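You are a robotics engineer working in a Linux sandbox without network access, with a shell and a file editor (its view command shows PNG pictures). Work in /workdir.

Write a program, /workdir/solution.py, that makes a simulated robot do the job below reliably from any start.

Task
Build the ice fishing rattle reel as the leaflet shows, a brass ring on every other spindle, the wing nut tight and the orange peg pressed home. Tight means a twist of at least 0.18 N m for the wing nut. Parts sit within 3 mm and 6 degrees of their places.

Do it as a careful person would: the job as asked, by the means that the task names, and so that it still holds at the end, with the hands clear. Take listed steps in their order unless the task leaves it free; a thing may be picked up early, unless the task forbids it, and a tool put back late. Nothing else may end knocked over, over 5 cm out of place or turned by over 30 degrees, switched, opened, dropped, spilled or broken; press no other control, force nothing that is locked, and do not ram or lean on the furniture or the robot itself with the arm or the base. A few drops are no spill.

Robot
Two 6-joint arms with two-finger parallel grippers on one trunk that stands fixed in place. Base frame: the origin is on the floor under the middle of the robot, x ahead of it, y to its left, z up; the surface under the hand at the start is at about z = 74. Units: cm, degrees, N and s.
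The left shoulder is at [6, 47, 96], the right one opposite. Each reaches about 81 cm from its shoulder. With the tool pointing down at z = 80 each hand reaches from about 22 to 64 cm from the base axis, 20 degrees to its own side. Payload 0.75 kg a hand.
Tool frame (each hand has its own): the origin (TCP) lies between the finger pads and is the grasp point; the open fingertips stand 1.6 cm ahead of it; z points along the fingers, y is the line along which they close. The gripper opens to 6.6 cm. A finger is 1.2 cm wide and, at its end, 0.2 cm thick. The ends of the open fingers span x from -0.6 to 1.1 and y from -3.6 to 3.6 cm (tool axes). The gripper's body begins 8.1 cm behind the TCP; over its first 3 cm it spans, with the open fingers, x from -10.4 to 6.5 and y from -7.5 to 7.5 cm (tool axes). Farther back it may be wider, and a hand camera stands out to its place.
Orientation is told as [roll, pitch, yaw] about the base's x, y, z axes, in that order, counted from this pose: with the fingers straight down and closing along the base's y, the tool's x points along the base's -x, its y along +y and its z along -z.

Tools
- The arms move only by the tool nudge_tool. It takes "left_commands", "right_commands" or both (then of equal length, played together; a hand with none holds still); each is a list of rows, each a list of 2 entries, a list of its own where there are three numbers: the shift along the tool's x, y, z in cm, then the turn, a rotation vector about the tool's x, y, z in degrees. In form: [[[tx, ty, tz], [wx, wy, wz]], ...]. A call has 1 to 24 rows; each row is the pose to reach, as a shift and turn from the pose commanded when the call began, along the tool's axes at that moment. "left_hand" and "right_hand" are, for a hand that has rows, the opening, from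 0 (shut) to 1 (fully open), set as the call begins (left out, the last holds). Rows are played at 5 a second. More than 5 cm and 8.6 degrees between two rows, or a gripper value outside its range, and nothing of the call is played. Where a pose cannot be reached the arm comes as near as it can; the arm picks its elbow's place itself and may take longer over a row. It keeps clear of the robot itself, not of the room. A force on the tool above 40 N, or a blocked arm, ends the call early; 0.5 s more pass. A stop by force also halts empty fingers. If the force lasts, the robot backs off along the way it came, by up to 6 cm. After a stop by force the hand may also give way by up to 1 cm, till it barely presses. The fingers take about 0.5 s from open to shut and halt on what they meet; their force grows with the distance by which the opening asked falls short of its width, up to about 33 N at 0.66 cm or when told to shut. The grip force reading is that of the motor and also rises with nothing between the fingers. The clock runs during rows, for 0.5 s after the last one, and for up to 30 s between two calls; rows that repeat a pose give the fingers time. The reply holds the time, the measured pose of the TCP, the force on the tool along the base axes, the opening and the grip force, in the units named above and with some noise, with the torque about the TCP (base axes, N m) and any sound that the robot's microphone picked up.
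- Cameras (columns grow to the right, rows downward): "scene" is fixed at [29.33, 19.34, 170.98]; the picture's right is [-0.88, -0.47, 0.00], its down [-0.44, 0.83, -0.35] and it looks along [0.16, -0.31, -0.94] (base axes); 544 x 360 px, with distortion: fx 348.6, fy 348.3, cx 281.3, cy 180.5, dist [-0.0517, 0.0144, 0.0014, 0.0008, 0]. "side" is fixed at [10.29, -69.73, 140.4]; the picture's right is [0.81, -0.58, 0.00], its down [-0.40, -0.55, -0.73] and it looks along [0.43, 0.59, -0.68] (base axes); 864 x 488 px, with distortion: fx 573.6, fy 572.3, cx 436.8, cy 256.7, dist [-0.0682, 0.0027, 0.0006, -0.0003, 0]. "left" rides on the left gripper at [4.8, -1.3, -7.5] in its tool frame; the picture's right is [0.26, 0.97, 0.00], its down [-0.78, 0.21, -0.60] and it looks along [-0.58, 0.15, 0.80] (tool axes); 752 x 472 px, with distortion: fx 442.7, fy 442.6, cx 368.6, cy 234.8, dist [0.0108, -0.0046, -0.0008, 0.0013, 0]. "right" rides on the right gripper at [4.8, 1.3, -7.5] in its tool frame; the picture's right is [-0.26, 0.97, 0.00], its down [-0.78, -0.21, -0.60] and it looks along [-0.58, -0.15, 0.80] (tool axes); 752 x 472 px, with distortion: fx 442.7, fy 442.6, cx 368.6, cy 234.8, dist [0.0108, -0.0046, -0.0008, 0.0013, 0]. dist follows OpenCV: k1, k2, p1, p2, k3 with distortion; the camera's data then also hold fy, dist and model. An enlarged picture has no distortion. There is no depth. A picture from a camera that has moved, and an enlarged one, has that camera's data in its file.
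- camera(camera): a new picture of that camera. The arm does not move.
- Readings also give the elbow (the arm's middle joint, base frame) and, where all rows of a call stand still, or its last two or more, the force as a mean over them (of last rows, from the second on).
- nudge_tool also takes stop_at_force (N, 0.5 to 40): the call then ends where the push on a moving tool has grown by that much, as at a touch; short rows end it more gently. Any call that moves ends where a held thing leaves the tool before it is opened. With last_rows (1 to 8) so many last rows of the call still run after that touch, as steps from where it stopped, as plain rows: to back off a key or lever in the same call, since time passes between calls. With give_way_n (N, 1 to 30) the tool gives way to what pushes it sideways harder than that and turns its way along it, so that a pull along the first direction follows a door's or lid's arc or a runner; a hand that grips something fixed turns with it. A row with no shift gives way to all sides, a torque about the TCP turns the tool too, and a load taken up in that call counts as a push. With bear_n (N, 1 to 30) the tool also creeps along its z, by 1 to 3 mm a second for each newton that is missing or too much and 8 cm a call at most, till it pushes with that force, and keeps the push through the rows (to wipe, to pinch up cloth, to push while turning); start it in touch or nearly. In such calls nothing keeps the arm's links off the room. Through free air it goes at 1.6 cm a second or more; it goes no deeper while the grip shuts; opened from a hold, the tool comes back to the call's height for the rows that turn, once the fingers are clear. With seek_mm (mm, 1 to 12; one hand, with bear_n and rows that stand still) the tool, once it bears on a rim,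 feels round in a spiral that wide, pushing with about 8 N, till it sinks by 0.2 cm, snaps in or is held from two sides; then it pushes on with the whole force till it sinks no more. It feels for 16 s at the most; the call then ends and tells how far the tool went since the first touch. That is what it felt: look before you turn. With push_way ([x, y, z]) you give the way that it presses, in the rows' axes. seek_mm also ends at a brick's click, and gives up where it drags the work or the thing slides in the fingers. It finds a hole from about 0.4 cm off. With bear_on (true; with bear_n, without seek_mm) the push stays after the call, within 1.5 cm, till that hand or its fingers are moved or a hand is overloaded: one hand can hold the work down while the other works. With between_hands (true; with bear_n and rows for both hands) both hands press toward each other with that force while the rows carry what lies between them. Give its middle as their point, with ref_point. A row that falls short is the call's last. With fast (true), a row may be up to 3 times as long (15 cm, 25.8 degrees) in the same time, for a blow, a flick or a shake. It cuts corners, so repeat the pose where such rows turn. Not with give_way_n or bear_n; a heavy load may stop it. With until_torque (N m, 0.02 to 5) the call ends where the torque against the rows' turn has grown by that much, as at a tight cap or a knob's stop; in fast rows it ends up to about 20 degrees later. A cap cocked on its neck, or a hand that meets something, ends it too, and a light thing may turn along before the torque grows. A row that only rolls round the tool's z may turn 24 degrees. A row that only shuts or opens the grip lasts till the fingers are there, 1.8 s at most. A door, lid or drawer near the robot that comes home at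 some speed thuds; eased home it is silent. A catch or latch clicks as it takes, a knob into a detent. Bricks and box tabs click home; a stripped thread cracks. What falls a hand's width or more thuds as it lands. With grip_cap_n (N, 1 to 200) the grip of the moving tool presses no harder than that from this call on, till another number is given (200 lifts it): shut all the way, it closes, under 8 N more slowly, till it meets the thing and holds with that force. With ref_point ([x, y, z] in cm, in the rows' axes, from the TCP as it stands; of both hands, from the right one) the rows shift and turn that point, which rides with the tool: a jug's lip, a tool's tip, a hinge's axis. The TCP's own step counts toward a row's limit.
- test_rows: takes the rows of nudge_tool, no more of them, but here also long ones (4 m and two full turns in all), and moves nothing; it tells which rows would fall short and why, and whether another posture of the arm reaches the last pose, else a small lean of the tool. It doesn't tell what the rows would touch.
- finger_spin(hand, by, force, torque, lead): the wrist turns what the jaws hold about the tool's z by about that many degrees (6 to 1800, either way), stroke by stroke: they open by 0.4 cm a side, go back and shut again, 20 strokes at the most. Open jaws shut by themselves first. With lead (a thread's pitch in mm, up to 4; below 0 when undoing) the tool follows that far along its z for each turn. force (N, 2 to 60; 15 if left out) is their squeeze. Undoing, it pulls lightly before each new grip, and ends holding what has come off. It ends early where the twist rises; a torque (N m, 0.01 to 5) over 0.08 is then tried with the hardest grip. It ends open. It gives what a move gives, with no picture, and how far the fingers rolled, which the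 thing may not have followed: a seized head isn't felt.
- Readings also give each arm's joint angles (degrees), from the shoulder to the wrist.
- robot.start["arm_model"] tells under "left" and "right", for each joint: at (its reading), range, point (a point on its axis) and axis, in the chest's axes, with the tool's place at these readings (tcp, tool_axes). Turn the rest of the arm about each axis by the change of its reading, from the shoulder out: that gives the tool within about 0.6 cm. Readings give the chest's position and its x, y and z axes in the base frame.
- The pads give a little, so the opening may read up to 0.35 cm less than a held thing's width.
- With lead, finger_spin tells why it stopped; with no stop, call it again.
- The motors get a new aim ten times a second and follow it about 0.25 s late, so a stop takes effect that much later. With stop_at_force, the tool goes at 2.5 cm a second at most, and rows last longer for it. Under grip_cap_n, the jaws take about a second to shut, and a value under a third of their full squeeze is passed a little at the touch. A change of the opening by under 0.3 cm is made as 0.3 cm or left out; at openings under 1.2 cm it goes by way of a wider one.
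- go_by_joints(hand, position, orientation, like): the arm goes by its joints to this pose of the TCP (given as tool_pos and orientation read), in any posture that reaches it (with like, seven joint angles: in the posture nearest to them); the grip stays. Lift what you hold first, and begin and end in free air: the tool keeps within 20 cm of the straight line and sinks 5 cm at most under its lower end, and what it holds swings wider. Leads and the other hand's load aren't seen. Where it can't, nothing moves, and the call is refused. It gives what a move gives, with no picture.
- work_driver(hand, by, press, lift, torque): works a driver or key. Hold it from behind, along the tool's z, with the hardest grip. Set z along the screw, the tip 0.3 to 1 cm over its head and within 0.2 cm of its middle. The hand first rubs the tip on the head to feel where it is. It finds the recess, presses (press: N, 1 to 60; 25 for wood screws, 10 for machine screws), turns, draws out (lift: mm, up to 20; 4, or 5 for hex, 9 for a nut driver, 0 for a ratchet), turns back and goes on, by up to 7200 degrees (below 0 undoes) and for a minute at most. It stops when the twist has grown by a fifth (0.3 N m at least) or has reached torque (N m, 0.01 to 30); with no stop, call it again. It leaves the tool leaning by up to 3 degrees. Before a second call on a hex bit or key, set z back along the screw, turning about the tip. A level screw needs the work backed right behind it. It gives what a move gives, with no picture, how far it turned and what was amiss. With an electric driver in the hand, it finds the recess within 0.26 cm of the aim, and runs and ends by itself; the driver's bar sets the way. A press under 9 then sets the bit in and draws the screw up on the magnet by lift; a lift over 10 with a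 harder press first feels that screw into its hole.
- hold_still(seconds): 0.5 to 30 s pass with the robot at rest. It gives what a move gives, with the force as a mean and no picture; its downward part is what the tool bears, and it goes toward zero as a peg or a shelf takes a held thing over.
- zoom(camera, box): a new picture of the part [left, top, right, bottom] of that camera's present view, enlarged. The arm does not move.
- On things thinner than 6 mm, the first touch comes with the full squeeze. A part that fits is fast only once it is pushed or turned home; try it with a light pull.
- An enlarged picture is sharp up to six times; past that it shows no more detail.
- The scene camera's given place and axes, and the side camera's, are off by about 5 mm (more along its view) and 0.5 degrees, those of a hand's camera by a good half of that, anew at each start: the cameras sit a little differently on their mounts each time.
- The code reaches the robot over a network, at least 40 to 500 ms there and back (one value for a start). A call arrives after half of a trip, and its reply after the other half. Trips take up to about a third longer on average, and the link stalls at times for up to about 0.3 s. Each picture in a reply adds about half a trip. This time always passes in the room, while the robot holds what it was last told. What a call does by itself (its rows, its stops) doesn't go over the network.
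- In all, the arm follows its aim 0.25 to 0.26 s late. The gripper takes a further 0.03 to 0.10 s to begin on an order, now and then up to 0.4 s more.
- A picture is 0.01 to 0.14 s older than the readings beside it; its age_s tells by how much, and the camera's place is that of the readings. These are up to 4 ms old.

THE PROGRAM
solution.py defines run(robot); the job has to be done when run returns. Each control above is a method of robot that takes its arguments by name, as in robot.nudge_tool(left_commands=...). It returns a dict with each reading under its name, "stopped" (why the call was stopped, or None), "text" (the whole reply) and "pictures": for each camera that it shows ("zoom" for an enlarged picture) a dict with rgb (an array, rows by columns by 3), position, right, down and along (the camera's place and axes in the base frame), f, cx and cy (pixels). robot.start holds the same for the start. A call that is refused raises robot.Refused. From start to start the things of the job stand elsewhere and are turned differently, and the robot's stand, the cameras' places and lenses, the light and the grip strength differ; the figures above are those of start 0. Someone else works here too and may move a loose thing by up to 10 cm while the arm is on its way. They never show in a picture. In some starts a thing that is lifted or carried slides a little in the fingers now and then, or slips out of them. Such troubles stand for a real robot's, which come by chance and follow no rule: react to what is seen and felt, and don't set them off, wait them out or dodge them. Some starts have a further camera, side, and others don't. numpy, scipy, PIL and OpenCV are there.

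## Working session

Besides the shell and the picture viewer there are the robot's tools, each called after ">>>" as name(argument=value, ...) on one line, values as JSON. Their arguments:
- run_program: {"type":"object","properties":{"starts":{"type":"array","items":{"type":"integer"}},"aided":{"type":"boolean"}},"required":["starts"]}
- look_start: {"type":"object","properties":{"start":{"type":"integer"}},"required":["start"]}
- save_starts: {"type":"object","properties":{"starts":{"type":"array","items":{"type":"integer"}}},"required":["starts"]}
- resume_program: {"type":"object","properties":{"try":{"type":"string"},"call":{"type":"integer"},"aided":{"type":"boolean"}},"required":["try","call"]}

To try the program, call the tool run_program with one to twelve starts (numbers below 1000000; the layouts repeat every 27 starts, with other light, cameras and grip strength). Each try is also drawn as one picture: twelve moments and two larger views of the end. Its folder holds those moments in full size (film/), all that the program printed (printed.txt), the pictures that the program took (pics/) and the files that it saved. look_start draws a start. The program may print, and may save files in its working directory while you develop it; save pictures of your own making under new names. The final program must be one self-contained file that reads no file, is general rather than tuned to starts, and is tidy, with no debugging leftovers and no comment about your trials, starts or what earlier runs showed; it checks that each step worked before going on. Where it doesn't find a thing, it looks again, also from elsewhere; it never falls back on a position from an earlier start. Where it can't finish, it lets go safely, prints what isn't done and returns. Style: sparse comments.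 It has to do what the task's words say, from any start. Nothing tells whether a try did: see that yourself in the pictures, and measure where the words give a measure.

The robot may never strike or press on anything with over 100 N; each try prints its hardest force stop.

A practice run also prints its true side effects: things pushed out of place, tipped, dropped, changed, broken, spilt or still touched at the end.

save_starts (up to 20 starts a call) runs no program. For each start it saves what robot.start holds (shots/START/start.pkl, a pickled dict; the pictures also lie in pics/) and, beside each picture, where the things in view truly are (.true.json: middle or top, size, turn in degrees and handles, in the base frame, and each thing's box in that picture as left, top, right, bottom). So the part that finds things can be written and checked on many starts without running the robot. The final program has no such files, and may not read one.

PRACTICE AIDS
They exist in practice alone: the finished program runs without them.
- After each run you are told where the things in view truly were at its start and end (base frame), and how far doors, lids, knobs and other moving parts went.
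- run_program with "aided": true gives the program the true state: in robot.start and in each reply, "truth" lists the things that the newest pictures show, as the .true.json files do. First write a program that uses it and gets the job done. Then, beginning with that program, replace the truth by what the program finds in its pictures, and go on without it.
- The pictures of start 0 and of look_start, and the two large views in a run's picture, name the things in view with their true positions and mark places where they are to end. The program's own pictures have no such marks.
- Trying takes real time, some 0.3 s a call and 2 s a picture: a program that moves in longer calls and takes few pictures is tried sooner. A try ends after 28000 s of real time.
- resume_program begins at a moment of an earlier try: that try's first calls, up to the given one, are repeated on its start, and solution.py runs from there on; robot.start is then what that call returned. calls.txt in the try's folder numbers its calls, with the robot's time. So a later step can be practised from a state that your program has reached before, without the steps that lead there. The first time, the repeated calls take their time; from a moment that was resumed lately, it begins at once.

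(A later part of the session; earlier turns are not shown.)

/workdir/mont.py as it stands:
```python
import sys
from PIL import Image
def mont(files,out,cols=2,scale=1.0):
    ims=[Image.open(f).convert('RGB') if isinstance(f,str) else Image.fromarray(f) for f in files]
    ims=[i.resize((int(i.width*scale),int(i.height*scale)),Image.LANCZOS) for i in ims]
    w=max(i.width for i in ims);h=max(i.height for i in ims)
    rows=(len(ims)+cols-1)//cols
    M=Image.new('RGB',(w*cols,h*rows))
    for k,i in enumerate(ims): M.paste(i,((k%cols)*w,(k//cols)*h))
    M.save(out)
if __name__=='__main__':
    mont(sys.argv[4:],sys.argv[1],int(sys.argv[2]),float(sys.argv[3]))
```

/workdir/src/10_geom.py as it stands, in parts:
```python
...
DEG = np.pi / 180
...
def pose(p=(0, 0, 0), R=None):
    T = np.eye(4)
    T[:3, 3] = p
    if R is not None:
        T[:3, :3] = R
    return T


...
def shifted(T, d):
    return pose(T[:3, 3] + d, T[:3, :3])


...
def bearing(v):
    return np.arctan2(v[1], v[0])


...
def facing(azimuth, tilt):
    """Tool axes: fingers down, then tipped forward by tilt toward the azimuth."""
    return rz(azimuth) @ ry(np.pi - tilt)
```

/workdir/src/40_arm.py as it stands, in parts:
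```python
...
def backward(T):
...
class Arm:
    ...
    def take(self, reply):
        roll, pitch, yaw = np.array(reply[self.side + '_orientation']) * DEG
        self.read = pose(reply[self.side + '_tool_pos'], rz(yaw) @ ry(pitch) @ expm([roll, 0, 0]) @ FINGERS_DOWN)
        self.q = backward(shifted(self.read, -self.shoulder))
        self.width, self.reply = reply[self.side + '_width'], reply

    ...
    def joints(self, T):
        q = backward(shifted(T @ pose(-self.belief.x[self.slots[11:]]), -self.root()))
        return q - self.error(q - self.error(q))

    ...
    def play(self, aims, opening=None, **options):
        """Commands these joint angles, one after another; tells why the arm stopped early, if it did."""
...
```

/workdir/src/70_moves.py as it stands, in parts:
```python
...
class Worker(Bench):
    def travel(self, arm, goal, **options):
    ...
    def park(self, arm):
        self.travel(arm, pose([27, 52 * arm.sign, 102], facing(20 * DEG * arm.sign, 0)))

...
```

```bash
cd /workdir; cat src/60_plan.py src/70_moves.py; cat dev.py exp.py mk.sh
```

```text
# ---------------------------------------------------------------- choosing grasps

FLOOR = TABLE + 14.5
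SPINS = 24
TILTS = np.array([0, 10, 20, 28, 35, 42, -10, -20]) * DEG
HOUSING_CORNERS = np.vstack([block.corners for block in HOUSING])


class Obstacles:
    """The things near a place, as points that the gripper has to stay clear of."""

    def __init__(self, bench, place, but=()):
        skins = [apply(t.at(), t.shape.skin) for t in bench.things if t not in but]
        skins = [P[np.linalg.norm((P - place)[:, :2], axis=1) < 22] for P in skins]
        skins = [P for P in skins if len(P)] + [np.zeros((1, 3))]
        self.points, self.starts = np.vstack(skins), np.cumsum([0] + [len(P) for P in skins[:-1]])
        self.leaflet = bench.leaflet

    def cost(self, T, width):
        P = apply(inv(T), self.points)
        P[:, 1] = np.abs(P[:, 1])
        body = np.min([block.distance(P) for block in HOUSING], axis=0)
        P[:, 1] -= width / 2
        fingers = np.minimum(FINGER.distance(P), KNUCKLE.distance(P))
        corners = apply(T, HOUSING_CORNERS)
        body = np.r_[np.minimum.reduceat(body, self.starts), corners[:, 2].min() - TABLE]
        fingers = np.minimum.reduceat(fingers, self.starts)
        if self.leaflet:
            tips = apply(T, np.vstack([apply(S, shape.corners) for shape, S in jaws(width)]))
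            body = np.r_[body, self.leaflet.gap(T, HOUSING)]
            fingers = np.r_[fingers, self.leaflet.gap(T, jaws(width)) - .3]
        if body.min() < .5 or fingers.min() < .08:
            return np.inf
        return (np.maximum(2 - body, 0) ** 2).sum() + 6 * (np.maximum(.7 - fingers, 0) ** 2).sum()


def strain(arm, *poses):
    """A cost for the postures of these poses; infinite where the arm cannot take them well."""
    Q = [arm.joints(T) for T in poses]
    least = min(margin(q) for q in Q)
    if least < 0:
        return np.inf
    return 3 * max(1 - least / (14 * DEG), 0) ** 2 + .25 * Q[0][3] ** 2 + .1 * Q[0][5] ** 2


def grasp(kind, spin, tilt, grip=None):
    """The tool's pose in a part's frame, with the fingertips on the part's axis."""
    R = facing(spin * 2 * np.pi / SPINS, tilt)
    height = (kind.grip if grip is None else grip) + .4 * abs(np.sin(tilt))
    return pose(height * UP - R @ FINGERTIP, R)


def backed(T, distance):
    return T @ pose((0, 0, -distance))


def aloft(T, hang=0.):
    return shifted(T, max(FLOOR + hang - apply(T, FINGERTIP)[2], 0) * UP)


def stand_off(thing):
    return 9. if thing.name in ('disc', 'reel arm') else 5.


def pick_cost(arm, thing, G, around):
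    T, width = thing.at() @ G, thing.kind.width + 1.4
    view = backed(T, stand_off(thing))
    cost = strain(arm, T, view, aloft(view), aloft(T, thing.kind.grip))
    for step in (T, backed(T, 2.5), view, shifted(T, 2.5 * UP), shifted(T, 6 * UP)):
        cost += around.cost(step, width) * (1 if step is T else .2) if cost < np.inf else 0
    return cost


def put_cost(arm, thing, T, entry, drops, around):
    """Gives the cost of letting the thing go from the tool's pose T, and from how high that is best done."""
    width, best = thing.kind.width + .9, (np.inf, 0)
    cost = strain(arm, T, aloft(shifted(T, (entry + 3) * UP), thing.kind.grip))
    if cost < np.inf:
        heights = np.r_[drops, spaced(drops[-1], max(entry, drops[-1]) + 2, 2)[1:]]
        costs = np.array([around.cost(shifted(T, h * UP), width) for h in heights])
        best = min((cost + costs[k:].max() + .35 * h, h) for k, h in enumerate(drops))
    return best


def plan(bench, thing, goal, entry, drops, period=0., spins=range(SPINS), tilts=TILTS, arms=None):
    """The best arm, grasp, turn about the goal's axis and height of release; None if there is no way."""
    here, there = Obstacles(bench, thing.place(), [thing]), Obstacles(bench, goal[:3, 3], [thing])
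    every, best = max(1, round(period * SPINS / (2 * np.pi))), (np.inf, None)
    for arm, tilt in itertools.product(arms or bench.arms, tilts):
        extra = 2 * (tilt - 15 * DEG) ** 2 + (0 if arm is bench.busy else .3)
        picks = {k: extra + pick_cost(arm, thing, grasp(thing.kind, k, tilt), here) for k in spins}
        if min(picks.values()) >= best[0]:
            continue
        for j in range(SPINS):
            k = min((k for k in picks if (k - j) % every == 0), key=picks.get, default=None)
            if k is not None and picks[k] < best[0]:
                cost, drop = put_cost(arm, thing, goal @ grasp(thing.kind, j, tilt), entry, drops, there)
                if picks[k] + cost < best[0]:
                    best = picks[k] + cost, (arm, grasp(thing.kind, k, tilt), (j - k) * 2 * np.pi / SPINS, drop)
                    TRACE('plan', thing, arm, tilt, k, j, drop, picks[k], cost)
    TRACE('planned', thing, best[0])
    return best[1]


# ---------------------------------------------------------------- picking and placing

class Worker(Bench):
    def travel(self, arm, goal, **options):
        hang = arm.load.kind.grip + .5 if arm.load else 0
        here = arm.at()
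        up, over = aloft(here, hang), aloft(goal, hang)
        if np.linalg.norm((here - goal)[:2, 3]) < 1:
            return arm.glide(goal, 2.5, **options)
        path = arm.line(here, up, 2.5) + arm.arc(arm.joints(up), arm.joints(over), FLOOR + hang)
        return arm.follow(path + arm.line(over, goal, 2.5), **options)

    def park(self, arm):
        self.travel(arm, pose([27, 52 * arm.sign, 102], facing(20 * DEG * arm.sign, 0)))

    def use(self, arm):
        if self.busy not in (None, arm):
            self.park(self.busy)
        self.busy = arm

    def inspect(self, arm, target, distance, things, turn=0., tilt=10 * DEG):
        around = Obstacles(self, target)
        radial = bearing(target - arm.shoulder)
        views = [(viewpoint(target, radial + turn + a, t, distance), .5 * a * a + 3 * (t - tilt) ** 2)
                 for a in np.arange(-3, 4) * 20 * DEG for t in TILTS]
        views = [(T, cost + strain(arm, T, aloft(T))) for T, cost in views]
        T, cost = min(((T, cost + around.cost(T, FULL_OPENING)) for T, cost in views if cost < np.inf),
                      key=lambda v: v[1], default=(None, np.inf))
        if cost == np.inf:
            return [False] * len(things)
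        self.travel(arm, T, **({} if arm.load else {'opening': FULL_OPENING}))
        return self.see(arm, *things)

    def pick(self, arm, thing, G):
        self.use(arm)
        wide = thing.kind.width + 1.4
        self.travel(arm, backed(thing.at() @ G, stand_off(thing)), opening=FULL_OPENING if thing.name == 'disc' else wide)
        if not self.see(arm, thing)[0]:
            raise Trouble(f'the {thing.name} is not where it was')
        T = thing.at() @ G
        arm.follow(arm.line(arm.at(), backed(T, 2), 1.5) + arm.line(backed(T, 2), shifted(T, .25 * UP), .7), opening=wide)
        arm.settle(apply(T, FINGERTIP), within=.09)
        held = inv(arm.at()) @ thing.at()
        arm.grip(0)
        TRACE('note', '  gripped', thing.name, arm.width, arm.reply[arm.side + '_gripper_force'], held[:3, 3])
        if abs(arm.width - thing.kind.width + .15) > .4:
            raise Trouble(f'the fingers did not close on the {thing.name}')
        held[1, 3] -= apply(held, thing.kind.grip * UP)[1]
        thing.put(arm, held, spread(.15, .12, 3, 3 if thing.period else 0))
        arm.load = thing

    def lower(self, arm, part, goal, step, **options):
        """Moves the held part's foot to the goal without turning it; gives how far it stayed above."""
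        arm.glide(shifted(arm.at(), goal - part.place()), step, **options)
        TRACE('note', '  lowered', part.name, part.place() - goal)
        return part.place()[2] - goal[2]

    def place(self, arm, part, host, seat, entry, drop, marks):
        def spot(height):
            return apply(host.at() @ seat, height * UP)

        def over(height):
            return host.at() @ seat @ at_height(height) @ inv(part.local())

        self.travel(arm, over(entry + 2.5))
        part.loosen(spread(.1, .1, 2, 0))
        if not self.see(arm, part, *marks)[0]:
            raise Trouble(f'the {part.name} is not in the hand')
        TRACE('note', '  in hand', part.local()[:3, 3], part.local()[:3, 2])
        arm.glide(over(entry + .5), .8)
        miss = arm.settle(spot(entry + .35), part.local()[:3, 3])
        TRACE('note', '  settled', miss)
        first = max(entry - 1.1, drop - .15)
        if self.lower(arm, part, spot(first), .3, free=False) > .55:
            raise Trouble(f'the {part.name} did not go on')
        if first > drop:
            self.lower(arm, part, spot(drop), 1, free=False)
        self.release(arm, part)
        part.put(host, seat, spread(.04, .1, 1, 2 if part.period else 0))

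    def release(self, arm, part):
        arm.grip(part.kind.width + .9, rows=2)
        arm.load = None


# ---- dev hooks
import pickle, time, os, sys, json, glob
np.set_printoptions(precision=2, suppress=True, linewidth=200)
LOG = {'move': [], 'seen': [], 'n': 0, 'verbose': 1, 'save': 1}
def draw(pic, shape, T, im=None, cover=None, col=(0, 255, 255)):
    im = pic.rgb.copy() if im is None else im
    P, D = pic.outline(shape, T, cover or Group())
    for u, v in np.round(pic.pixel(apply(T, P))).astype(int): im[v:v + 2, u:u + 2] = col
    return im
def TRACE(kind, *a, **k):
    if kind == 'move':
        arm, q0, path, aim, way, free, stopped = a
        LOG['move'].append(dict(side=arm.side, t=arm.reply['t'], q0=q0, goal=path[-1], n=len(path), aim=aim, way=way, free=free, q=arm.q, lead=arm.lead.copy()))
        if stopped: print('   STOPPED', stopped)
        if LOG['verbose'] > 1: print('   move', arm.side, arm.reply['t'], len(path), 'short', (path[-1] - arm.q) / DEG, 'miss', apply(arm.at(path[-1]), FINGERTIP) - apply(arm.at(), FINGERTIP))
    elif kind in ('seen', 'miss'):
        thing, pic, T, cover, share, odd = a[:6]
        if not hasattr(pic, 'n'):
            LOG['n'] += 1; pic.n = LOG['n']; pic.im = pic.rgb.copy()
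        if LOG['verbose']: print(f'  [{pic.n}] {kind} {thing.name} share {share:.2f} odd {odd:.1f}', *([a[6][:3], a[6][3:] / DEG] if kind == 'seen' else []))
        if LOG['save']:
            draw(pic, thing.shape, T, pic.im, cover, (0, 255, 255) if kind == 'seen' else (255, 0, 0))
            cv2.putText(pic.im, str(pic.n), (5, 22), 0, .7, (255, 255, 0), 2)
            cv2.imwrite(f'{LOG.get("dir", ".")}/see{pic.n:03d}.jpg', pic.im[..., ::-1], [cv2.IMWRITE_JPEG_QUALITY, 85])
        if kind == 'seen' and isinstance(k['camera'].parent, Arm):
            arm = k['camera'].parent
            LOG['seen'].append(dict(n=pic.n, side=arm.side, q=arm.q, name=thing.name, slot=thing.slots[0], T=T, info=k['info'], held=thing.parent is arm, mount=arm.mount, miss=a[6], share=share, odd=odd))
    elif kind == 'cand':
        if LOG['verbose'] > 2: print('     cand', a[0].name, a[4:], a[2][:3, 3])
    elif kind == 'plan':
        LOG['plan'] = f'{a[1].side} tilt {a[2] / DEG:.0f} k {a[3]} j {a[4]} drop {a[5]} costs {a[6]:.2f} {a[7]:.2f}'
    elif kind == 'planned':
        print('PLAN', a[0].name, a[0].place(), LOG.pop('plan', None))
    elif kind == 'note':
        print(*a)
def truth(n):
    names = {}
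    for f in glob.glob(f'/workdir/shots/{n}/pics/*.true.json'):
        for t in json.load(open(f))['things']: names[(t['name'], tuple(t['centre']))] = t
    return list(names.values())
def from_truth(b, n):
    out = {}
    for t in truth(n):
        c = np.array(t['centre']); a = t['yaw'] * DEG; nm = t['name'].split()[1]
        z = {'spindle': 75.3, 'washer': 76, 'collar': 76}.get(nm, 74)
        if nm == 'arm': c = c - 5.85 * heading(a); nm = 'reel arm'
        out.setdefault(nm, []).append(b.add(nm, None, upright(c[0], c[1], z, a), spread(.4, .02, .1, 2 if KINDS[nm].period else 0)))
    T = out['spindle'][0].at(); T[:3, 3] = np.mean([s.place() for s in out['spindle']], 0) - 1.3 * UP
    b.add('rack', None, T, spread(.3, .02, .1, 1))
    b.add('tray', None, shifted(out['washer'][0].at(), -2 * UP), spread(.3, .02, .1, 1))
    return out
def run(robot):
    try: job(robot)
    except Trouble as e: print('TROUBLE',e)
    finally: pickle.dump(LOG,open('log.pkl','wb'))
def job(robot):
    b=Worker(robot);L,R=b.arms
    for a in b.arms: b.find_fingers(a,a.first)
    th=from_truth(b,0)
    b.add('wing nut',None,upright(36,-6.8,74,6*DEG),spread(.4,.02,.1,5))
    base=th['reel arm'][0]
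    b.park(L)
    for arm in (R,L):
        b.use(arm)
        for turn,tilt in((0,10),(.8,0),(-.8,25)): b.inspect(arm,apply(base.at(),[4,0,4]),28,[base],turn,tilt*DEG)
    # move the reel arm
    goal=upright(44,-3,74,-100*DEG)
    arm,G,turn,drop=plan(b,base,goal,0,[0],2*np.pi,spins=[6,18])
    b.pick(arm,base,G)
    arm.glide(shifted(arm.at(),3*UP),.7)
    base.loosen(spread(.5,.3,6,3))
    b.see(arm,base);print('tilt',base.at()[:3,2],arm.width)
    robot.camera(camera='side')
    arm.glide(shifted(goal,3*UP)@G,1)
    arm.glide(goal@G,.5,free=False)
    b.release(arm,base);base.put(None,goal,spread(.5,.02,.1,5))
    b.inspect(arm,apply(base.at(),[4,0,4]),28,[base])
    for part,z,drops in((th['spacer'][0],2,[0,1,2,3]),(th['disc'][0],3.2,[0,.5,1]),(th['sleeve'][0],5.6,[0,1,2])):
        seat=at_height(z)
        arm,G,turn,drop=plan(b,part,base.at()@seat,13-z,drops)
        b.pick(arm,part,G)
        b.place(arm,part,base,seat@pose(R=rz(turn)),13-z,drop,[base])
        base.loosen(spread(.1,0,0,.5))
        b.inspect(arm,apply(base.at(),[0,0,5]),25,[base,part])
        print('seat',part.local()[:3,3],base.place())
    b.park(arm)
#!/bin/bash
cd /workdir; cat src/[0-9]*.py dev.py ${1:-exp.py} > solution.py; python -m py_compile solution.py && echo ok
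```

```bash
cd /workdir; cat showmoves.py; python showmoves.py runs/012_start0 0 60; cat runs/012_start0/printed.txt | tail -40; cat lib.py
```

```text
from lib import *
L=pickle.load(open(sys.argv[1]+'/log.pkl','rb'))
a,b=int(sys.argv[2]),int(sys.argv[3])
for i,m in list(enumerate(L['move']))[a:b]:
    f=lambda v:' '.join(f'{x:6.2f}' for x in v/DEG)
    print(i,m['side'][0],f"{m['t']:.0f} n{m['n']:2d} | want",f(m['goal']-m['q0']),'| lead',f(m['aim']-m['goal']),'| short',f(m['goal']-m['q']))
0 l 6 n15 | want  74.68 -48.22  60.25  -0.01 -13.28  54.47 | lead   0.22  -0.90   0.60   0.00  -0.35   0.35 | short  -0.02   0.07  -0.73   0.05   0.26   0.08
1 r 10 n 9 | want   3.54  13.64  -4.10   0.15 -20.45 -39.90 | lead   0.22   0.90  -0.60   0.35  -0.35  -0.35 | short  -0.05  -1.26  -0.14   0.12   0.10  -0.14
2 r 14 n11 | want  -4.81  16.73 -33.06  -0.04  23.94 -51.15 | lead  -0.22   0.60  -0.68   0.04   0.35  -0.43 | short   0.09  -0.93  -0.21  -0.05  -0.36   0.09
3 r 20 n19 | want  16.77 -23.67  45.39 -15.72 -38.07  97.46 | lead   0.19  -0.90   0.60  -0.35  -0.29   0.35 | short  -0.08  -0.44  -1.03  -0.12   0.37  -0.07
4 r 25 n15 | want -68.61 -41.69  23.97  15.05  31.70 -38.02 | lead  -0.16  -1.17   0.30   0.42   0.13  -0.38 | short   0.07   0.19   0.11  -0.09  -0.09   0.28
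5 l 30 n17 | want -66.44  57.57 -51.56   0.05 -26.40   6.68 | lead  -0.22   0.90  -0.60   0.00  -0.20   0.40 | short   0.09  -0.97  -0.43  -0.01  -0.10  -0.26
6 l 34 n 9 | want  -8.85   4.12  -9.48  11.11   6.46 -39.88 | lead  -0.16   0.60  -0.86   0.35   0.35  -0.35 | short  -0.04  -0.88  -0.02   0.26  -0.44  -0.19
7 l 38 n15 | want  18.14  -0.87  -0.14 -24.94  -0.34  77.34 | lead   0.21  -0.86  -0.87  -0.35  -0.26   0.24 | short  -0.10  -0.65  -0.05  -0.06   0.34  -0.05
8 l 44 n17 | want  57.19 -63.51  59.88  12.71  19.23 -45.52 | lead   0.15  -1.16   0.30   0.51   0.09  -0.46 | short  -0.19   0.60  -0.34  -0.17  -0.22   0.21
9 r 49 n17 | want  70.74  59.27 -45.58 -26.26 -29.47  56.13 | lead   0.14   0.30  -0.81  -0.42  -0.07   0.31 | short  -0.11  -0.68  -0.14   0.09  -0.13  -0.12
10 r 52 n 8 | want  -3.77  10.97  -5.68  -1.14  -7.03  -0.40 | lead  -0.12   0.00  -0.89  -0.37  -0.15  -0.21 | short   0.03  -0.51   0.11   0.08  -0.13   0.04
11 r 53 n 1 | want   0.07  -0.13  -0.14   0.00   0.00   0.00 | lead   0.08  -1.05  -0.83   0.02  -0.07   0.02 | short   0.02  -0.13   0.14  -0.20  -0.13   0.11
12 r 57 n 5 | want   0.00  -2.69  -1.15   1.51   3.44  -2.29 | lead  -0.01  -1.13  -0.74   0.37   0.08  -0.19 | short   0.01  -1.62  -0.26  -0.48   0.30  -0.41
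13 r 61 n 8 | want   4.32   1.57  -6.43  -3.88  11.94  19.58 | lead   0.09  -0.30  -0.90  -0.32   0.26   0.23 | short  -0.06  -0.29  -0.35   0.04   0.13  -0.52
14 r 63 n 6 | want  -0.06   2.26   0.89  -1.02  -3.16   1.65 | lead  -0.10  -0.47   0.36  -0.29  -0.23  -0.07 | short  -0.04   0.04  -0.11  -0.30  -0.50   0.26
15 r 69 n18 | want -11.31 -32.70  26.34  30.07   3.25 -82.16 | lead  -0.10  -1.43   0.36   0.08  -0.23  -0.44 | short  -0.13  -0.12  -0.45  -0.04  -0.03   0.28
16 r 75 n14 | want -60.64 -41.79  30.74  -0.09  20.43   6.81 | lead  -0.18  -1.50   0.09  -0.12   0.34  -0.07 | short   0.14   0.94  -0.34   0.07  -0.04   0.27
17 l 80 n19 | want -51.96  61.14 -26.83 -35.37 -50.91  75.47 | lead  -0.19   0.30   0.10  -0.38  -0.05   0.21 | short   0.25  -0.23  -0.31  -0.32   0.16   0.36
18 l 83 n 5 | want  -1.62   6.81  -4.26  -2.57  -3.18   1.46 | lead  -0.04   0.16  -0.90  -0.57   0.04   0.43 | short   0.10  -0.26  -0.03  -0.37  -0.12   0.46
19 l 84 n 1 | want   0.07   0.14  -0.35   0.00   0.00   0.00 | lead   0.03   0.01  -0.92  -0.19  -0.04   0.18 | short   0.07  -0.26   0.08   0.12   0.06  -0.18
20 l 90 n16 | want -12.30  -1.93 -30.07  36.08  20.98 -67.73 | lead   0.02  -0.14  -0.87   0.40  -0.04  -0.33 | short   0.03  -0.08  -0.42  -0.05   0.29  -0.01
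21 l 93 n 3 | want  -0.06   1.31   0.85   0.24  -2.05  -0.37 | lead   0.04  -0.19  -0.09   0.37  -0.03  -0.34 | short  -0.01  -0.23  -0.14  -0.28  -0.21   0.32
22 l 94 n 1 | want  -0.08   0.01  -0.37   0.00   0.00   0.00 | lead   0.03  -0.59  -1.12  -0.29  -0.01   0.27 | short  -0.10  -0.02   0.15   0.29   0.21  -0.22
23 l 96 n 1 | want  -0.02  -0.09   0.32   0.00   0.00   0.00 | lead  -0.03  -0.86  -0.17  -0.29  -0.01   0.27 | short   0.01  -0.16   0.01   0.04  -0.22  -0.08
24 l 97 n 1 | want   0.02  -0.08  -0.18   0.00   0.00   0.00 | lead   0.07  -0.95  -1.03  -0.29  -0.01   0.27 | short   0.02  -0.04   0.29   0.20  -0.10  -0.05
25 l 98 n 1 | want   0.07  -0.00   0.20   0.00   0.00   0.00 | lead   0.08  -0.65  -0.17  -0.29  -0.01   0.27 | short   0.06  -0.03  -0.09   0.35  -0.28  -0.14
26 l 100 n 1 | want   0.16   0.07  -0.32   0.00   0.00   0.00 | lead   0.12  -0.33  -0.86  -0.29  -0.01   0.27 | short   0.06  -0.22   0.20   0.06  -0.03  -0.13
27 l 102 n 5 | want   0.08   0.73   1.29  -0.11  -2.02   0.19 | lead   0.16  -0.46  -0.22  -0.79  -0.16   0.70 | short   0.01   0.69   0.38   0.22  -0.29  -0.26
  [1] seen fingers share 0.76 odd 2.1 [ 0.   -0.27  0.12] [ 0.05 -0.02  0.08]
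  [2] seen fingers share 0.65 odd 2.8 [-0.05 -0.01  0.35] [ 0.16  0.11 -0.27]
  [3] seen reel arm share 0.90 odd 0.4 [-0.44  0.69  0.33] [0.94 0.55 1.13]
  [4] seen reel arm share 0.86 odd 2.4 [-0.18  0.19  0.01] [ 0.2  -0.33 -0.27]
  [5] seen reel arm share 0.93 odd 1.3 [-0.09 -0.1   0.07] [0.06 0.43 0.16]
  [6] seen reel arm share 0.90 odd 1.3 [ 0.76 -0.16  0.39] [-0.73 -1.95  1.47]
  [7] seen reel arm share 0.93 odd 0.3 [-0.01  0.06  0.02] [ 0.06 -0.03  0.02]
  [8] seen reel arm share 0.92 odd 2.7 [-0.07  0.04 -0.09] [0.06 0.07 0.02]
PLAN reel arm [46.49 -3.58 74.  ] right tilt 28 k 6 j 6 drop 0 costs 0.59 0.29
  [9] seen reel arm share 0.91 odd 2.6 [ 0.07 -0.02 -0.02] [-0.08  0.06  0.06]
  gripped reel arm 0.7 32.7 [3.32 0.03 7.45]
  [10] seen reel arm share 0.83 odd 0.3 [-0.04 -0.02  0.16] [-0.85  0.54 -0.26]
tilt [0.04 0.01 1.  ] 0.7
  [11] seen reel arm share 0.94 odd 0.3 [ 0.12 -0.2  -0.  ] [-0.02 -0.03 -0.37]
PLAN spacer [42.9  7.4 74. ] left tilt 28 k 18 j 3 drop 1 costs 0.66 0.85
  [12] seen spacer share 0.94 odd 2.1 [-0.13  0.35  0.1 ] [-0.04 -0.06  0.1 ]
  gripped spacer 2.07 33.4 [0.44 0.07 1.86]
  [13] seen spacer share 0.93 odd 0.0 [-0.01  0.    0.03] [-0.34  0.2  -0.  ]
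  [13] seen reel arm share 0.90 odd 1.0 [-0.02  0.03 -0.01] [ 0.01 -0.04  0.13]
  in hand [ 0.43 -0.    1.83] [-0.46 -0.   -0.89]
  settled [0.03 0.09 0.12]
  lowered spacer [ 0.06 -0.21  0.97]
TROUBLE the spacer did not go on
import glob,os,pickle,sys
sys.path.insert(0,'/workdir')
for _f in sorted(glob.glob('/workdir/src/[0-9]*.py'))+['/workdir/dev.py']: exec(compile(open(_f).read(),_f,'exec'))
from mont import mont
LOG['dir']='/workdir/v/see';os.makedirs(LOG['dir'],exist_ok=True)
def rect(pic,T,xr,yr,z=0,S=40,grid=1,plane='xy',gamma=1):
    a,b=np.meshgrid(np.arange(xr[0],xr[1],1/S),np.arange(yr[1],yr[0],-1/S))
    P=np.stack([a,b,a*0+z] if plane=='xy' else [a,a*0+z,b] if plane=='xz' else [a*0+z,a,b],-1)
    im=sample(pic.rgb,pic.pixel(apply(T,P)));im=(255*(im/255.)**gamma).astype('u1')
    for x in np.arange(np.ceil(xr[0]/grid)*grid,xr[1],grid):
        for y in np.arange(np.ceil(yr[0]/grid)*grid,yr[1],grid):
            cv2.circle(im,(int(round((x-xr[0])*S)),int(round((yr[1]-y)*S))),3 if abs(x)+abs(y)<1e-6 else 1,(0,255,255) if abs(x*y)>1e-6 else (255,0,255),-1)
    return im
class Fake:
    def __init__(s,start): s.start=start
def mkpic(s):
    T=s['T'];return Picture(dict(rgb=s['rgb'],f=s['f'][0],fy=s['f'][1],cx=s['centre'][0],cy=s['centre'][1],position=T[:3,3],right=T[:3,0],down=T[:3,1],along=T[:3,2]))
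```

View /workdir/start0/pics/000_scene.png

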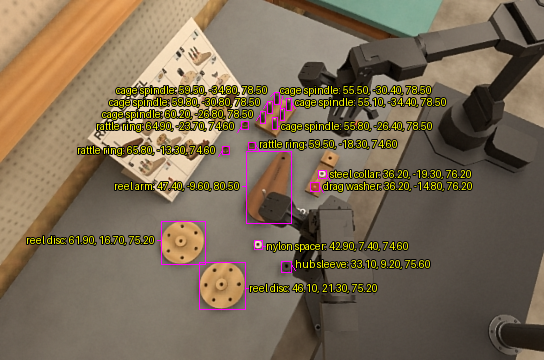

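View /workdir/start0/pics/000_side.png

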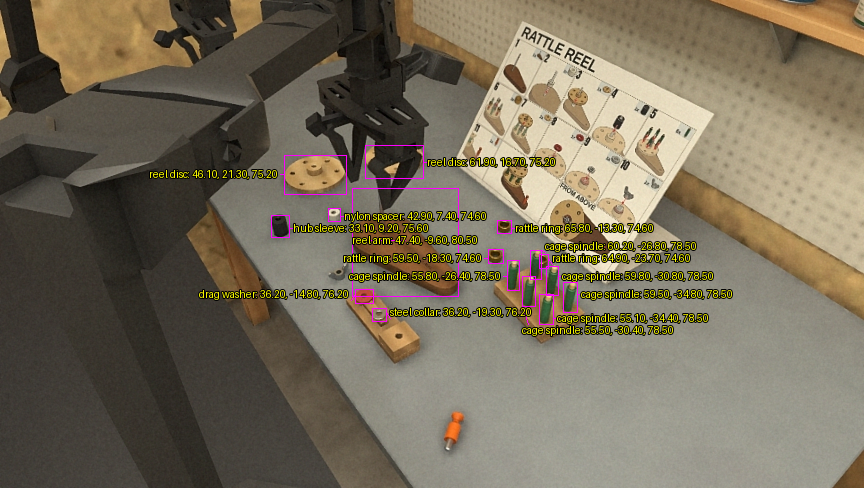

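```bash
cd /workdir; cat > exp_id.py <<'EOF'
def run(robot):
    b=Worker(robot);L,R=b.arms
    rec=[]
    def note(tag,arm):
        r=arm.reply;s=arm.side
        rec.append(dict(tag=tag,side=s,t=r['t'],aim=backward(shifted(arm.aim,-arm.shoulder)),q=arm.q,j=np.array(r[s+'_joint angles']),p=np.array(r[s+'_tool_pos']),o=np.array(r[s+'_orientation']),f=np.array(r[s+'_wrist_force'])))
    for arm,other,tgt,tilt in ((L,R,[44,3,93],25),(R,L,[40,-15,93],0)):
        b.park(other)
        T=pose(tgt,facing(bearing(np.array(tgt)-arm.shoulder)+.3,tilt*DEG))
        b.travel(arm,T)
        q0=arm.joints(T)
        D=np.array([.6,1.8,1.4,1,1,1])*DEG
        deg=lambda q,n=12:[q+D*(-1)**k*(1-k/n) for k in range(n)]+[q]
        arm.play(deg(q0));note('deg0',arm)
        for k in range(6):
            arm.take(robot.hold_still(seconds=.5));note('still',arm)
        for s in np.r_[np.arange(1,9),np.arange(7,-9,-1),np.arange(-7,5)]/8:
            arm.play([q0+s*D]);note('stair',arm)
        rng=np.random.default_rng(0)
        for n in (12,12,12,12,20,20,20,20):
            arm.play(deg(q0+rng.uniform(-.2,.2,6)*DEG,n));note('deg%d'%n,arm)
    pickle.dump(rec,open('rec.pkl','wb'))
EOF
./mk.sh exp_id.py
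```

```text
ok
```

>>> run_program(starts=[27,28,29])

```text
start 27: the program ran to its end; ended at 181 s after 112 calls; force stops 0; side effects: none; picture: runs/013_start27/film.png
truly, at the start (base frame, cm): reel arm middle [47.4, -9.6, 80.5], turned -82.0 degrees; nylon spacer middle [42.9, 7.4, 74.6], turned 10.0 degrees; reel disc middle [46.1, 21.3, 75.2], turned -91.0 degrees; reel disc middle [61.9, 16.7, 75.2], turned 3.0 degrees; hub sleeve middle [33.1, 9.2, 75.6], turned -179.0 degrees; cage spindle middle [55.8, -26.4, 78.5], turned -95.0 degrees; cage spindle middle [60.2, -26.8, 78.5], turned -95.0 degrees; cage spindle middle [55.4, -30.4, 78.5], turned -95.0 degrees; cage spindle middle [59.8, -30.8, 78.5], turned -95.0 degrees; cage spindle middle [55.1, -34.4, 78.5], turned -95.0 degrees; cage spindle middle [59.5, -34.8, 78.5], turned -95.0 degrees; rattle ring middle [59.5, -18.3, 74.6], turned 106.0 degrees; rattle ring middle [65.8, -13.3, 74.6], turned -169.0 degrees; rattle ring middle [64.9, -23.7, 74.6], turned 8.0 degrees; drag washer middle [36.2, -14.8, 76.2], turned -91.0 degrees; steel collar middle [36.2, -19.3, 76.2], turned -91.0 degrees
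truly, at the end (base frame, cm): reel arm middle [47.4, -9.6, 80.5], turned -82.0 degrees; nylon spacer middle [42.9, 7.4, 74.6], turned 10.0 degrees; reel disc middle [46.1, 21.3, 75.2], turned -91.0 degrees; reel disc middle [61.9, 16.7, 75.2], turned 3.0 degrees; hub sleeve middle [33.1, 9.2, 75.6], turned -179.0 degrees; cage spindle middle [55.8, -26.4, 78.5], turned -95.0 degrees; cage spindle middle [60.2, -26.8, 78.5], turned -95.0 degrees; cage spindle middle [55.4, -30.4, 78.5], turned -95.0 degrees; cage spindle middle [59.8, -30.8, 78.5], turned -95.0 degrees; cage spindle middle [55.1, -34.4, 78.5], turned -95.0 degrees; cage spindle middle [59.5, -34.8, 78.5], turned -95.0 degrees; rattle ring middle [59.5, -18.3, 74.6], turned 106.0 degrees; rattle ring middle [65.8, -13.3, 74.6], turned -169.0 degrees; rattle ring middle [64.9, -23.7, 74.6], turned 8.0 degrees; drag washer middle [36.2, -14.8, 76.2], turned -91.0 degrees; steel collar middle [36.2, -19.3, 76.2], turned -91.0 degrees

start 28: the program ran to its end; ended at 201 s after 112 calls; force stops 0; side effects: none; picture: runs/013_start28/film.png
truly, at the start (base frame, cm): reel arm middle [37.4, 7.7, 80.5], turned -89.0 degrees; nylon spacer middle [51.0, 4.9, 74.6], turned -113.0 degrees; reel disc middle [31.4, 37.6, 75.2], turned -91.0 degrees; reel disc middle [58.1, 31.9, 75.2], turned -109.0 degrees; hub sleeve middle [25.1, 25.3, 75.6], turned -19.0 degrees; cage spindle middle [33.7, -10.5, 78.5], turned -83.0 degrees; cage spindle middle [38.1, -10.0, 78.5], turned -83.0 degrees; cage spindle middle [34.2, -14.5, 78.5], turned -83.0 degrees; cage spindle middle [38.6, -13.9, 78.5], turned -83.0 degrees; cage spindle middle [34.7, -18.5, 78.5], turned -83.0 degrees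; cage spindle middle [39.1, -17.9, 78.5], turned -83.0 degrees; rattle ring middle [50.8, -31.6, 74.6], turned -158.0 degrees; rattle ring middle [24.4, 13.5, 74.6], turned -116.0 degrees; rattle ring middle [54.8, -4.5, 74.6], turned 34.0 degrees; drag washer middle [26.3, -10.7, 76.2], turned -91.0 degrees; steel collar middle [26.3, -15.2, 76.2], turned -91.0 degrees
truly, at the end (base frame, cm): reel arm middle [37.4, 7.7, 80.5], turned -89.0 degrees; nylon spacer middle [51.0, 4.9, 74.6], turned -113.0 degrees; reel disc middle [31.4, 37.6, 75.2], turned -91.0 degrees; reel disc middle [58.1, 31.9, 75.2], turned -109.0 degrees; hub sleeve middle [25.1, 25.3, 75.6], turned -19.0 degrees; cage spindle middle [33.7, -10.5, 78.5], turned -83.0 degrees; cage spindle middle [38.1, -10.0, 78.5], turned -83.0 degrees; cage spindle middle [34.2, -14.5, 78.5], turned -83.0 degrees; cage spindle middle [38.6, -13.9, 78.5], turned -83.0 degrees; cage spindle middle [34.7, -18.5, 78.5], turned -83.0 degrees; cage spindle middle [39.1, -17.9, 78.5], turned -83.0 degrees; rattle ring middle [50.8, -31.6, 74.6], turned -158.0 degrees; rattle ring middle [24.4, 13.5, 74.6], turned -116.0 degrees; rattle ring middle [54.8, -4.5, 74.6], turned 34.0 degrees; drag washer middle [26.3, -10.7, 76.2], turned -91.0 degrees; steel collar middle [26.3, -15.2, 76.2], turned -91.0 degrees

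start 29: the program ran to its end; ended at 167 s after 112 calls; force stops 0; side effects: none; picture: runs/013_start29/film.png
truly, at the start (base frame, cm): reel arm middle [51.6, 0.0, 80.5], turned 133.0 degrees; nylon spacer middle [27.4, -4.0, 74.6], turned 52.0 degrees; reel disc middle [38.5, 28.0, 75.2], turned -166.0 degrees; reel disc middle [58.1, 23.8, 75.2], turned 53.0 degrees; hub sleeve middle [26.2, 5.7, 75.6], turned -154.0 degrees; cage spindle middle [45.5, -21.8, 78.5], turned -77.0 degrees; cage spindle middle [49.7, -20.8, 78.5], turned -77.0 degrees; cage spindle middle [46.4, -25.7, 78.5], turned -77.0 degrees; cage spindle middle [50.7, -24.7, 78.5], turned -77.0 degrees; cage spindle middle [47.3, -29.6, 78.5], turned -77.0 degrees; cage spindle middle [51.6, -28.6, 78.5], turned -77.0 degrees; rattle ring middle [26.5, -21.9, 74.6], turned -177.0 degrees; rattle ring middle [63.9, -15.3, 74.6], turned 134.0 degrees; rattle ring middle [32.6, 2.8, 74.6], turned 68.0 degrees; drag washer middle [35.0, -19.7, 76.2], turned -83.0 degrees; steel collar middle [35.6, -24.2, 76.2], turned -83.0 degrees
truly, at the end (base frame, cm): reel arm middle [51.6, 0.0, 80.5], turned 133.0 degrees; nylon spacer middle [27.4, -4.0, 74.6], turned 52.0 degrees; reel disc middle [38.5, 28.0, 75.2], turned -166.0 degrees; reel disc middle [58.1, 23.8, 75.2], turned 53.0 degrees; hub sleeve middle [26.2, 5.7, 75.6], turned -154.0 degrees; cage spindle middle [45.5, -21.8, 78.5], turned -77.0 degrees; cage spindle middle [49.7, -20.8, 78.5], turned -77.0 degrees; cage spindle middle [46.4, -25.7, 78.5], turned -77.0 degrees; cage spindle middle [50.7, -24.7, 78.5], turned -77.0 degrees; cage spindle middle [47.3, -29.6, 78.5], turned -77.0 degrees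; cage spindle middle [51.6, -28.6, 78.5], turned -77.0 degrees; rattle ring middle [26.5, -21.9, 74.6], turned -177.0 degrees; rattle ring middle [63.9, -15.3, 74.6], turned 134.0 degrees; rattle ring middle [32.6, 2.8, 74.6], turned 68.0 degrees; drag washer middle [35.0, -19.7, 76.2], turned -83.0 degrees; steel collar middle [35.6, -24.2, 76.2], turned -83.0 degrees
```

```bash
cd /workdir; ls runs | tail -4
```

```text
012_start0
013_start27
013_start28
013_start29
```

```bash
cd /workdir; cat > a1.py <<'EOF'
from lib import *
f=lambda v:' '.join(f'{x:6.2f}' for x in v)
for s in (27,):
    rec=pickle.load(open(f'runs/013_start{s}/rec.pkl','rb'))
    q0={}
    for r in rec:
        if r['side']!='left':continue
        z=q0.setdefault(r['side'],r)
        print(r['tag'][:5].ljust(5),f"{r['t']:5.1f}",'aim',f((r['aim']-z['aim'])/DEG),'| q',f((r['q']-z['aim'])/DEG),'| j',' '.join(f'{x:5.1f}' for x in r['j']-z['j']),'| p',f(r['p']-z['p']))
    print(z['j'],z['q']/DEG)
EOF
python a1.py
```

```text
deg0   12.5 aim   0.00   0.00   0.00   0.00   0.00   0.00 | q  -0.05   0.88   0.52  -0.01   0.31  -0.32 | j   0.0   0.0   0.0   0.0   0.0   0.0   0.0 | p   0.00   0.00   0.00
still  13.7 aim   0.00   0.00   0.00   0.00   0.00   0.00 | q  -0.06   0.89   0.49  -0.01   0.33  -0.32 | j   0.0   0.0   0.0   0.0   0.0   0.0   0.0 | p   0.00  -0.01   0.00
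still  14.9 aim   0.00   0.00   0.00   0.00   0.00   0.00 | q  -0.06   0.85   0.58   0.05   0.20  -0.37 | j   0.0   0.0   0.0   0.0   0.0   0.0   0.0 | p   0.01  -0.01   0.01
still  16.1 aim   0.00   0.00   0.00   0.00   0.00   0.00 | q  -0.06   0.85   0.58   0.05   0.20  -0.37 | j   0.0   0.0   0.0  -0.1   0.0   0.0   0.0 | p   0.01  -0.01   0.01
still  17.3 aim   0.00   0.00   0.00   0.00   0.00   0.00 | q  -0.07   0.86   0.54   0.05   0.22  -0.37 | j   0.0   0.0   0.0  -0.1   0.0   0.0   0.0 | p   0.01  -0.02   0.02
still  18.5 aim   0.00   0.00   0.00   0.00   0.00   0.00 | q  -0.07   0.86   0.54   0.05   0.22  -0.37 | j   0.0   0.0   0.0  -0.1   0.0   0.0   0.0 | p   0.01  -0.02   0.02
still  19.6 aim   0.00   0.00   0.00   0.00   0.00   0.00 | q  -0.06   0.87   0.51   0.04   0.25  -0.36 | j   0.0   0.0   0.0  -0.1   0.0   0.0   0.0 | p   0.02  -0.02   0.03
stair  20.6 aim   0.08   0.22   0.17   0.12   0.13   0.13 | q   0.03   0.84   0.90  -0.04  -0.06   0.27 | j  -0.1   0.0   0.0   0.2   0.0  -0.2  -0.5 | p   0.01   0.08  -0.16
stair  21.4 aim   0.15   0.45   0.35   0.25   0.25   0.25 | q   0.06   0.89   1.32  -0.08  -0.24   0.34 | j  -0.1   0.0   0.0   0.8   0.0  -0.4  -0.5 | p  -0.07   0.20  -0.46
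stair  22.3 aim   0.22   0.67   0.53   0.38   0.38   0.37 | q   0.10   0.97   1.35   0.26   0.32   0.35 | j  -0.2   0.1   0.0   0.8  -0.3   0.1  -0.6 | p  -0.07   0.45  -0.61
stair  23.2 aim   0.30   0.90   0.70   0.50   0.50   0.50 | q   0.24   1.35   1.34   0.29   0.61   0.44 | j  -0.3   0.5   0.0   0.8  -0.3   0.4  -0.7 | p  -0.02   0.65  -1.01
stair  24.3 aim   0.37   1.12   0.88   0.63   0.62   0.62 | q   0.32   1.36   1.62   0.68   0.32   0.51 | j  -0.4   0.5   0.0   1.0  -0.7   0.2  -0.7 | p   0.09   0.79  -1.14
stair  25.2 aim   0.45   1.35   1.05   0.75   0.75   0.75 | q   0.32   1.46   1.63   0.70   0.44   0.48 | j  -0.4   0.6   0.0   1.0  -0.7   0.3  -0.8 | p   0.07   0.84  -1.26
stair  26.1 aim   0.52   1.57   1.23   0.88   0.87   0.87 | q   0.38   2.08   1.70   0.82   0.96   0.59 | j  -0.5   1.2   0.0   1.1  -0.8   0.8  -0.9 | p  -0.01   1.12  -1.97
stair  27.0 aim   0.60   1.80   1.40   1.00   1.00   1.00 | q   0.55   2.18   1.69   0.83   1.08   0.65 | j  -0.6   1.3   0.0   1.1  -0.8   0.9  -1.0 | p   0.09   1.27  -2.08
stair  27.9 aim   0.52   1.57   1.23   0.87   0.87   0.87 | q   0.56   2.28   1.62   0.72   1.32   1.21 | j  -0.6   1.4   0.0   1.1  -0.8   1.0  -1.3 | p   0.05   1.31  -2.16
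stair  28.9 aim   0.45   1.35   1.05   0.75   0.75   0.75 | q   0.57   2.27   1.56   0.68   1.27   1.14 | j  -0.6   1.4   0.0   0.9  -0.7   1.1  -1.3 | p   0.07   1.27  -2.11
stair  29.8 aim   0.37   1.12   0.87   0.63   0.63   0.62 | q   0.52   2.28   1.52   0.51   0.82   1.00 | j  -0.6   1.4   0.0   0.9  -0.6   0.6  -1.2 | p   0.09   1.07  -2.06
stair  30.7 aim   0.30   0.90   0.70   0.50   0.50   0.50 | q   0.46   2.26   1.52   0.53   0.53   0.73 | j  -0.5   1.4   0.0   0.9  -0.5   0.3  -1.0 | p   0.10   0.95  -2.01
stair  31.6 aim   0.22   0.67   0.53   0.38   0.37   0.37 | q   0.32   2.27   1.31   0.55   0.53   0.61 | j  -0.4   1.4   0.0   0.7  -0.5   0.4  -0.9 | p   0.06   0.78  -1.89
stair  32.8 aim   0.15   0.45   0.35   0.25   0.25   0.25 | q   0.31   2.22   1.03   0.13   0.41   0.52 | j  -0.4   1.4   0.0   0.4  -0.1   0.2  -0.9 | p   0.07   0.57  -1.67
stair  33.6 aim   0.07   0.22   0.18   0.13   0.13   0.12 | q   0.30   2.13   0.98  -0.11   0.25   0.39 | j  -0.4   1.3   0.0   0.3   0.2   0.1  -0.7 | p   0.05   0.45  -1.55
stair  34.5 aim   0.00  -0.00   0.00   0.00  -0.00  -0.00 | q   0.26   1.98   0.95  -0.19   0.08   0.42 | j  -0.3   1.1   0.0   0.3   0.1  -0.1  -0.7 | p   0.05   0.34  -1.36
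stair  35.4 aim  -0.08  -0.23  -0.17  -0.12  -0.12  -0.13 | q   0.05   1.91   0.63  -0.09  -0.02   0.12 | j  -0.1   1.0   0.0   0.0   0.0  -0.2  -0.3 | p   0.03   0.07  -1.07
stair  36.3 aim  -0.15  -0.45  -0.35  -0.25  -0.25  -0.25 | q   0.03   1.65   0.56  -0.15  -0.03   0.09 | j  -0.1   0.8   0.0   0.0   0.2  -0.2  -0.3 | p   0.04   0.00  -0.77
stair  37.2 aim  -0.22  -0.68  -0.52  -0.37  -0.38  -0.38 | q   0.03   1.17   0.53  -0.54  -0.52   0.03 | j  -0.1   0.3   0.0   0.0   0.5  -0.8  -0.3 | p   0.07  -0.24  -0.22
stair  38.1 aim  -0.30  -0.90  -0.70  -0.50  -0.50  -0.50 | q  -0.17   1.02   0.50  -0.49  -0.65  -0.25 | j   0.1   0.1   0.0   0.0   0.5  -0.9   0.0 | p  -0.04  -0.42  -0.03
stair  39.0 aim  -0.38  -1.13  -0.88  -0.63  -0.62  -0.62 | q  -0.29   0.96  -0.23  -0.57  -0.42  -0.29 | j   0.2   0.1   0.0  -0.8   0.5  -0.7   0.0 | p   0.02  -0.71   0.46
stair  39.9 aim  -0.45  -1.35  -1.05  -0.75  -0.75  -0.75 | q  -0.27   0.84  -0.28  -0.98  -0.83  -0.18 | j   0.2   0.0   0.0  -0.9   0.9  -1.0   0.0 | p   0.03  -0.90   0.66
stair  40.8 aim  -0.52  -1.58  -1.22  -0.87  -0.87  -0.88 | q  -0.51   0.74  -0.97  -0.85  -0.44  -1.00 | j   0.5  -0.2   0.0  -1.5   0.8  -0.7   0.8 | p  -0.01  -1.18   1.15
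stair  41.7 aim  -0.60  -1.80  -1.40  -1.00  -1.00  -1.00 | q  -0.55   0.45  -0.98  -0.78  -0.88  -1.11 | j   0.5  -0.5   0.0  -1.5   0.8  -1.2   0.8 | p   0.06  -1.33   1.52
stair  42.7 aim  -0.52  -1.58  -1.22  -0.88  -0.87  -0.88 | q  -0.52   0.32  -0.67  -0.83  -0.96  -1.08 | j   0.5  -0.5   0.0  -1.3   0.8  -1.1   0.8 | p   0.01  -1.24   1.47
stair  43.6 aim  -0.45  -1.35  -1.05  -0.75  -0.75  -0.75 | q  -0.51   0.34  -0.64  -0.87  -1.04  -0.95 | j   0.5  -0.5   0.0  -1.2   0.8  -1.3   0.8 | p   0.01  -1.25   1.43
stair  44.5 aim  -0.38  -1.13  -0.88  -0.63  -0.62  -0.63 | q  -0.54   0.32  -0.59  -0.56  -0.60  -1.00 | j   0.5  -0.5   0.0  -1.2   0.5  -0.8   0.8 | p  -0.02  -1.08   1.38
stair  45.4 aim  -0.30  -0.90  -0.70  -0.50  -0.50  -0.50 | q  -0.42   0.34  -0.62  -0.55  -0.27  -0.91 | j   0.4  -0.5   0.0  -1.2   0.5  -0.5   0.6 | p   0.02  -0.92   1.32
stair  46.3 aim  -0.23  -0.68  -0.52  -0.37  -0.38  -0.38 | q  -0.34   0.28  -0.30  -0.56  -0.41  -0.32 | j   0.3  -0.5   0.0  -1.0   0.6  -0.5   0.0 | p   0.02  -0.80   1.20
stair  47.2 aim  -0.15  -0.45  -0.35  -0.25  -0.25  -0.25 | q  -0.32   0.30   0.08  -0.15  -0.56  -0.34 | j   0.2  -0.5   0.0  -0.6   0.2  -0.7   0.0 | p   0.05  -0.63   0.97
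stair  48.1 aim  -0.08  -0.23  -0.17  -0.12  -0.12  -0.13 | q  -0.18   0.35   0.03  -0.20  -0.24  -0.09 | j   0.1  -0.5   0.0  -0.5   0.2  -0.5  -0.2 | p   0.11  -0.47   0.91
stair  49.0 aim  -0.00  -0.00   0.00   0.00  -0.00  -0.00 | q  -0.17   0.34   0.52  -0.10  -0.27  -0.03 | j   0.1  -0.5   0.0  -0.1   0.1  -0.5  -0.2 | p   0.01  -0.28   0.61
stair  50.0 aim   0.07   0.22   0.18   0.13   0.13   0.12 | q   0.01   0.37   0.93  -0.17  -0.31   0.02 | j  -0.1  -0.5   0.0   0.3   0.1  -0.5  -0.2 | p   0.02  -0.04   0.32
stair  50.9 aim   0.15   0.45   0.35   0.25   0.25   0.25 | q   0.14   0.79   0.90  -0.09   0.09   0.04 | j  -0.2  -0.1   0.0   0.4   0.1  -0.1  -0.3 | p   0.06   0.18  -0.13
stair  51.8 aim   0.22   0.67   0.53   0.38   0.38   0.37 | q   0.41   0.87   1.14  -0.13   0.06   0.82 | j  -0.5   0.0   0.0   0.5   0.1   0.0  -1.0 | p   0.19   0.44  -0.36
stair  52.7 aim   0.30   0.90   0.70   0.50   0.50   0.50 | q   0.38   1.07   1.40   0.12   0.10   0.77 | j  -0.5   0.2   0.0   0.8  -0.1  -0.1  -1.0 | p   0.13   0.58  -0.72
deg12  56.6 aim   0.05  -0.09  -0.18  -0.19   0.13   0.17 | q  -0.06   1.33   0.07  -0.39   0.50   0.35 | j   0.0   0.5   0.0  -0.5   0.3   0.3  -0.5 | p  -0.02  -0.15  -0.21
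deg12  60.5 aim   0.04   0.09   0.02   0.17   0.13  -0.20 | q   0.13   1.53   0.77   0.05   0.27  -0.04 | j  -0.2   0.7   0.0   0.2  -0.1   0.0  -0.2 | p   0.05   0.25  -0.81
deg12  64.4 aim   0.14  -0.19   0.09  -0.13   0.15   0.02 | q   0.27   0.86   0.76  -0.06   0.06   0.06 | j  -0.3   0.0   0.0   0.2   0.0  -0.1  -0.3 | p   0.21   0.22  -0.11
deg12  68.3 aim  -0.08  -0.03  -0.19  -0.15   0.07   0.06 | q  -0.04   0.85   1.32  -0.13  -0.31   0.10 | j   0.0   0.0   0.0   0.7   0.1  -0.4  -0.3 | p  -0.14   0.10  -0.41
deg20  74.7 aim   0.05  -0.05   0.20   0.19   0.07   0.06 | q   0.03   1.25   1.31   0.20  -0.04  -0.07 | j  -0.1   0.4   0.0   0.6  -0.3  -0.2  -0.1 | p  -0.07   0.30  -0.82
deg20  81.1 aim   0.08  -0.04  -0.15   0.09   0.01  -0.08 | q   0.03   1.27   0.62   0.14  -0.25  -0.32 | j  -0.1   0.3   0.0   0.1  -0.1  -0.5   0.1 | p   0.14  -0.02  -0.38
deg20  87.5 aim  -0.01   0.16   0.17  -0.06   0.03  -0.07 | q  -0.18   1.46   1.29  -0.12  -0.14  -0.10 | j   0.1   0.6   0.0   0.6   0.1  -0.2  -0.1 | p  -0.30   0.09  -1.02
deg20  93.9 aim   0.04  -0.06  -0.04   0.16  -0.11   0.05 | q  -0.14   0.95   0.71   0.22   0.13  -0.21 | j   0.0   0.1   0.0   0.1  -0.2  -0.1  -0.1 | p  -0.04   0.00  -0.16
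[ 52.1  33.    0.   72.2 -10.4  53.3  24.8] [-52.08  33.01  72.14  10.43  53.36 -24.93]
```

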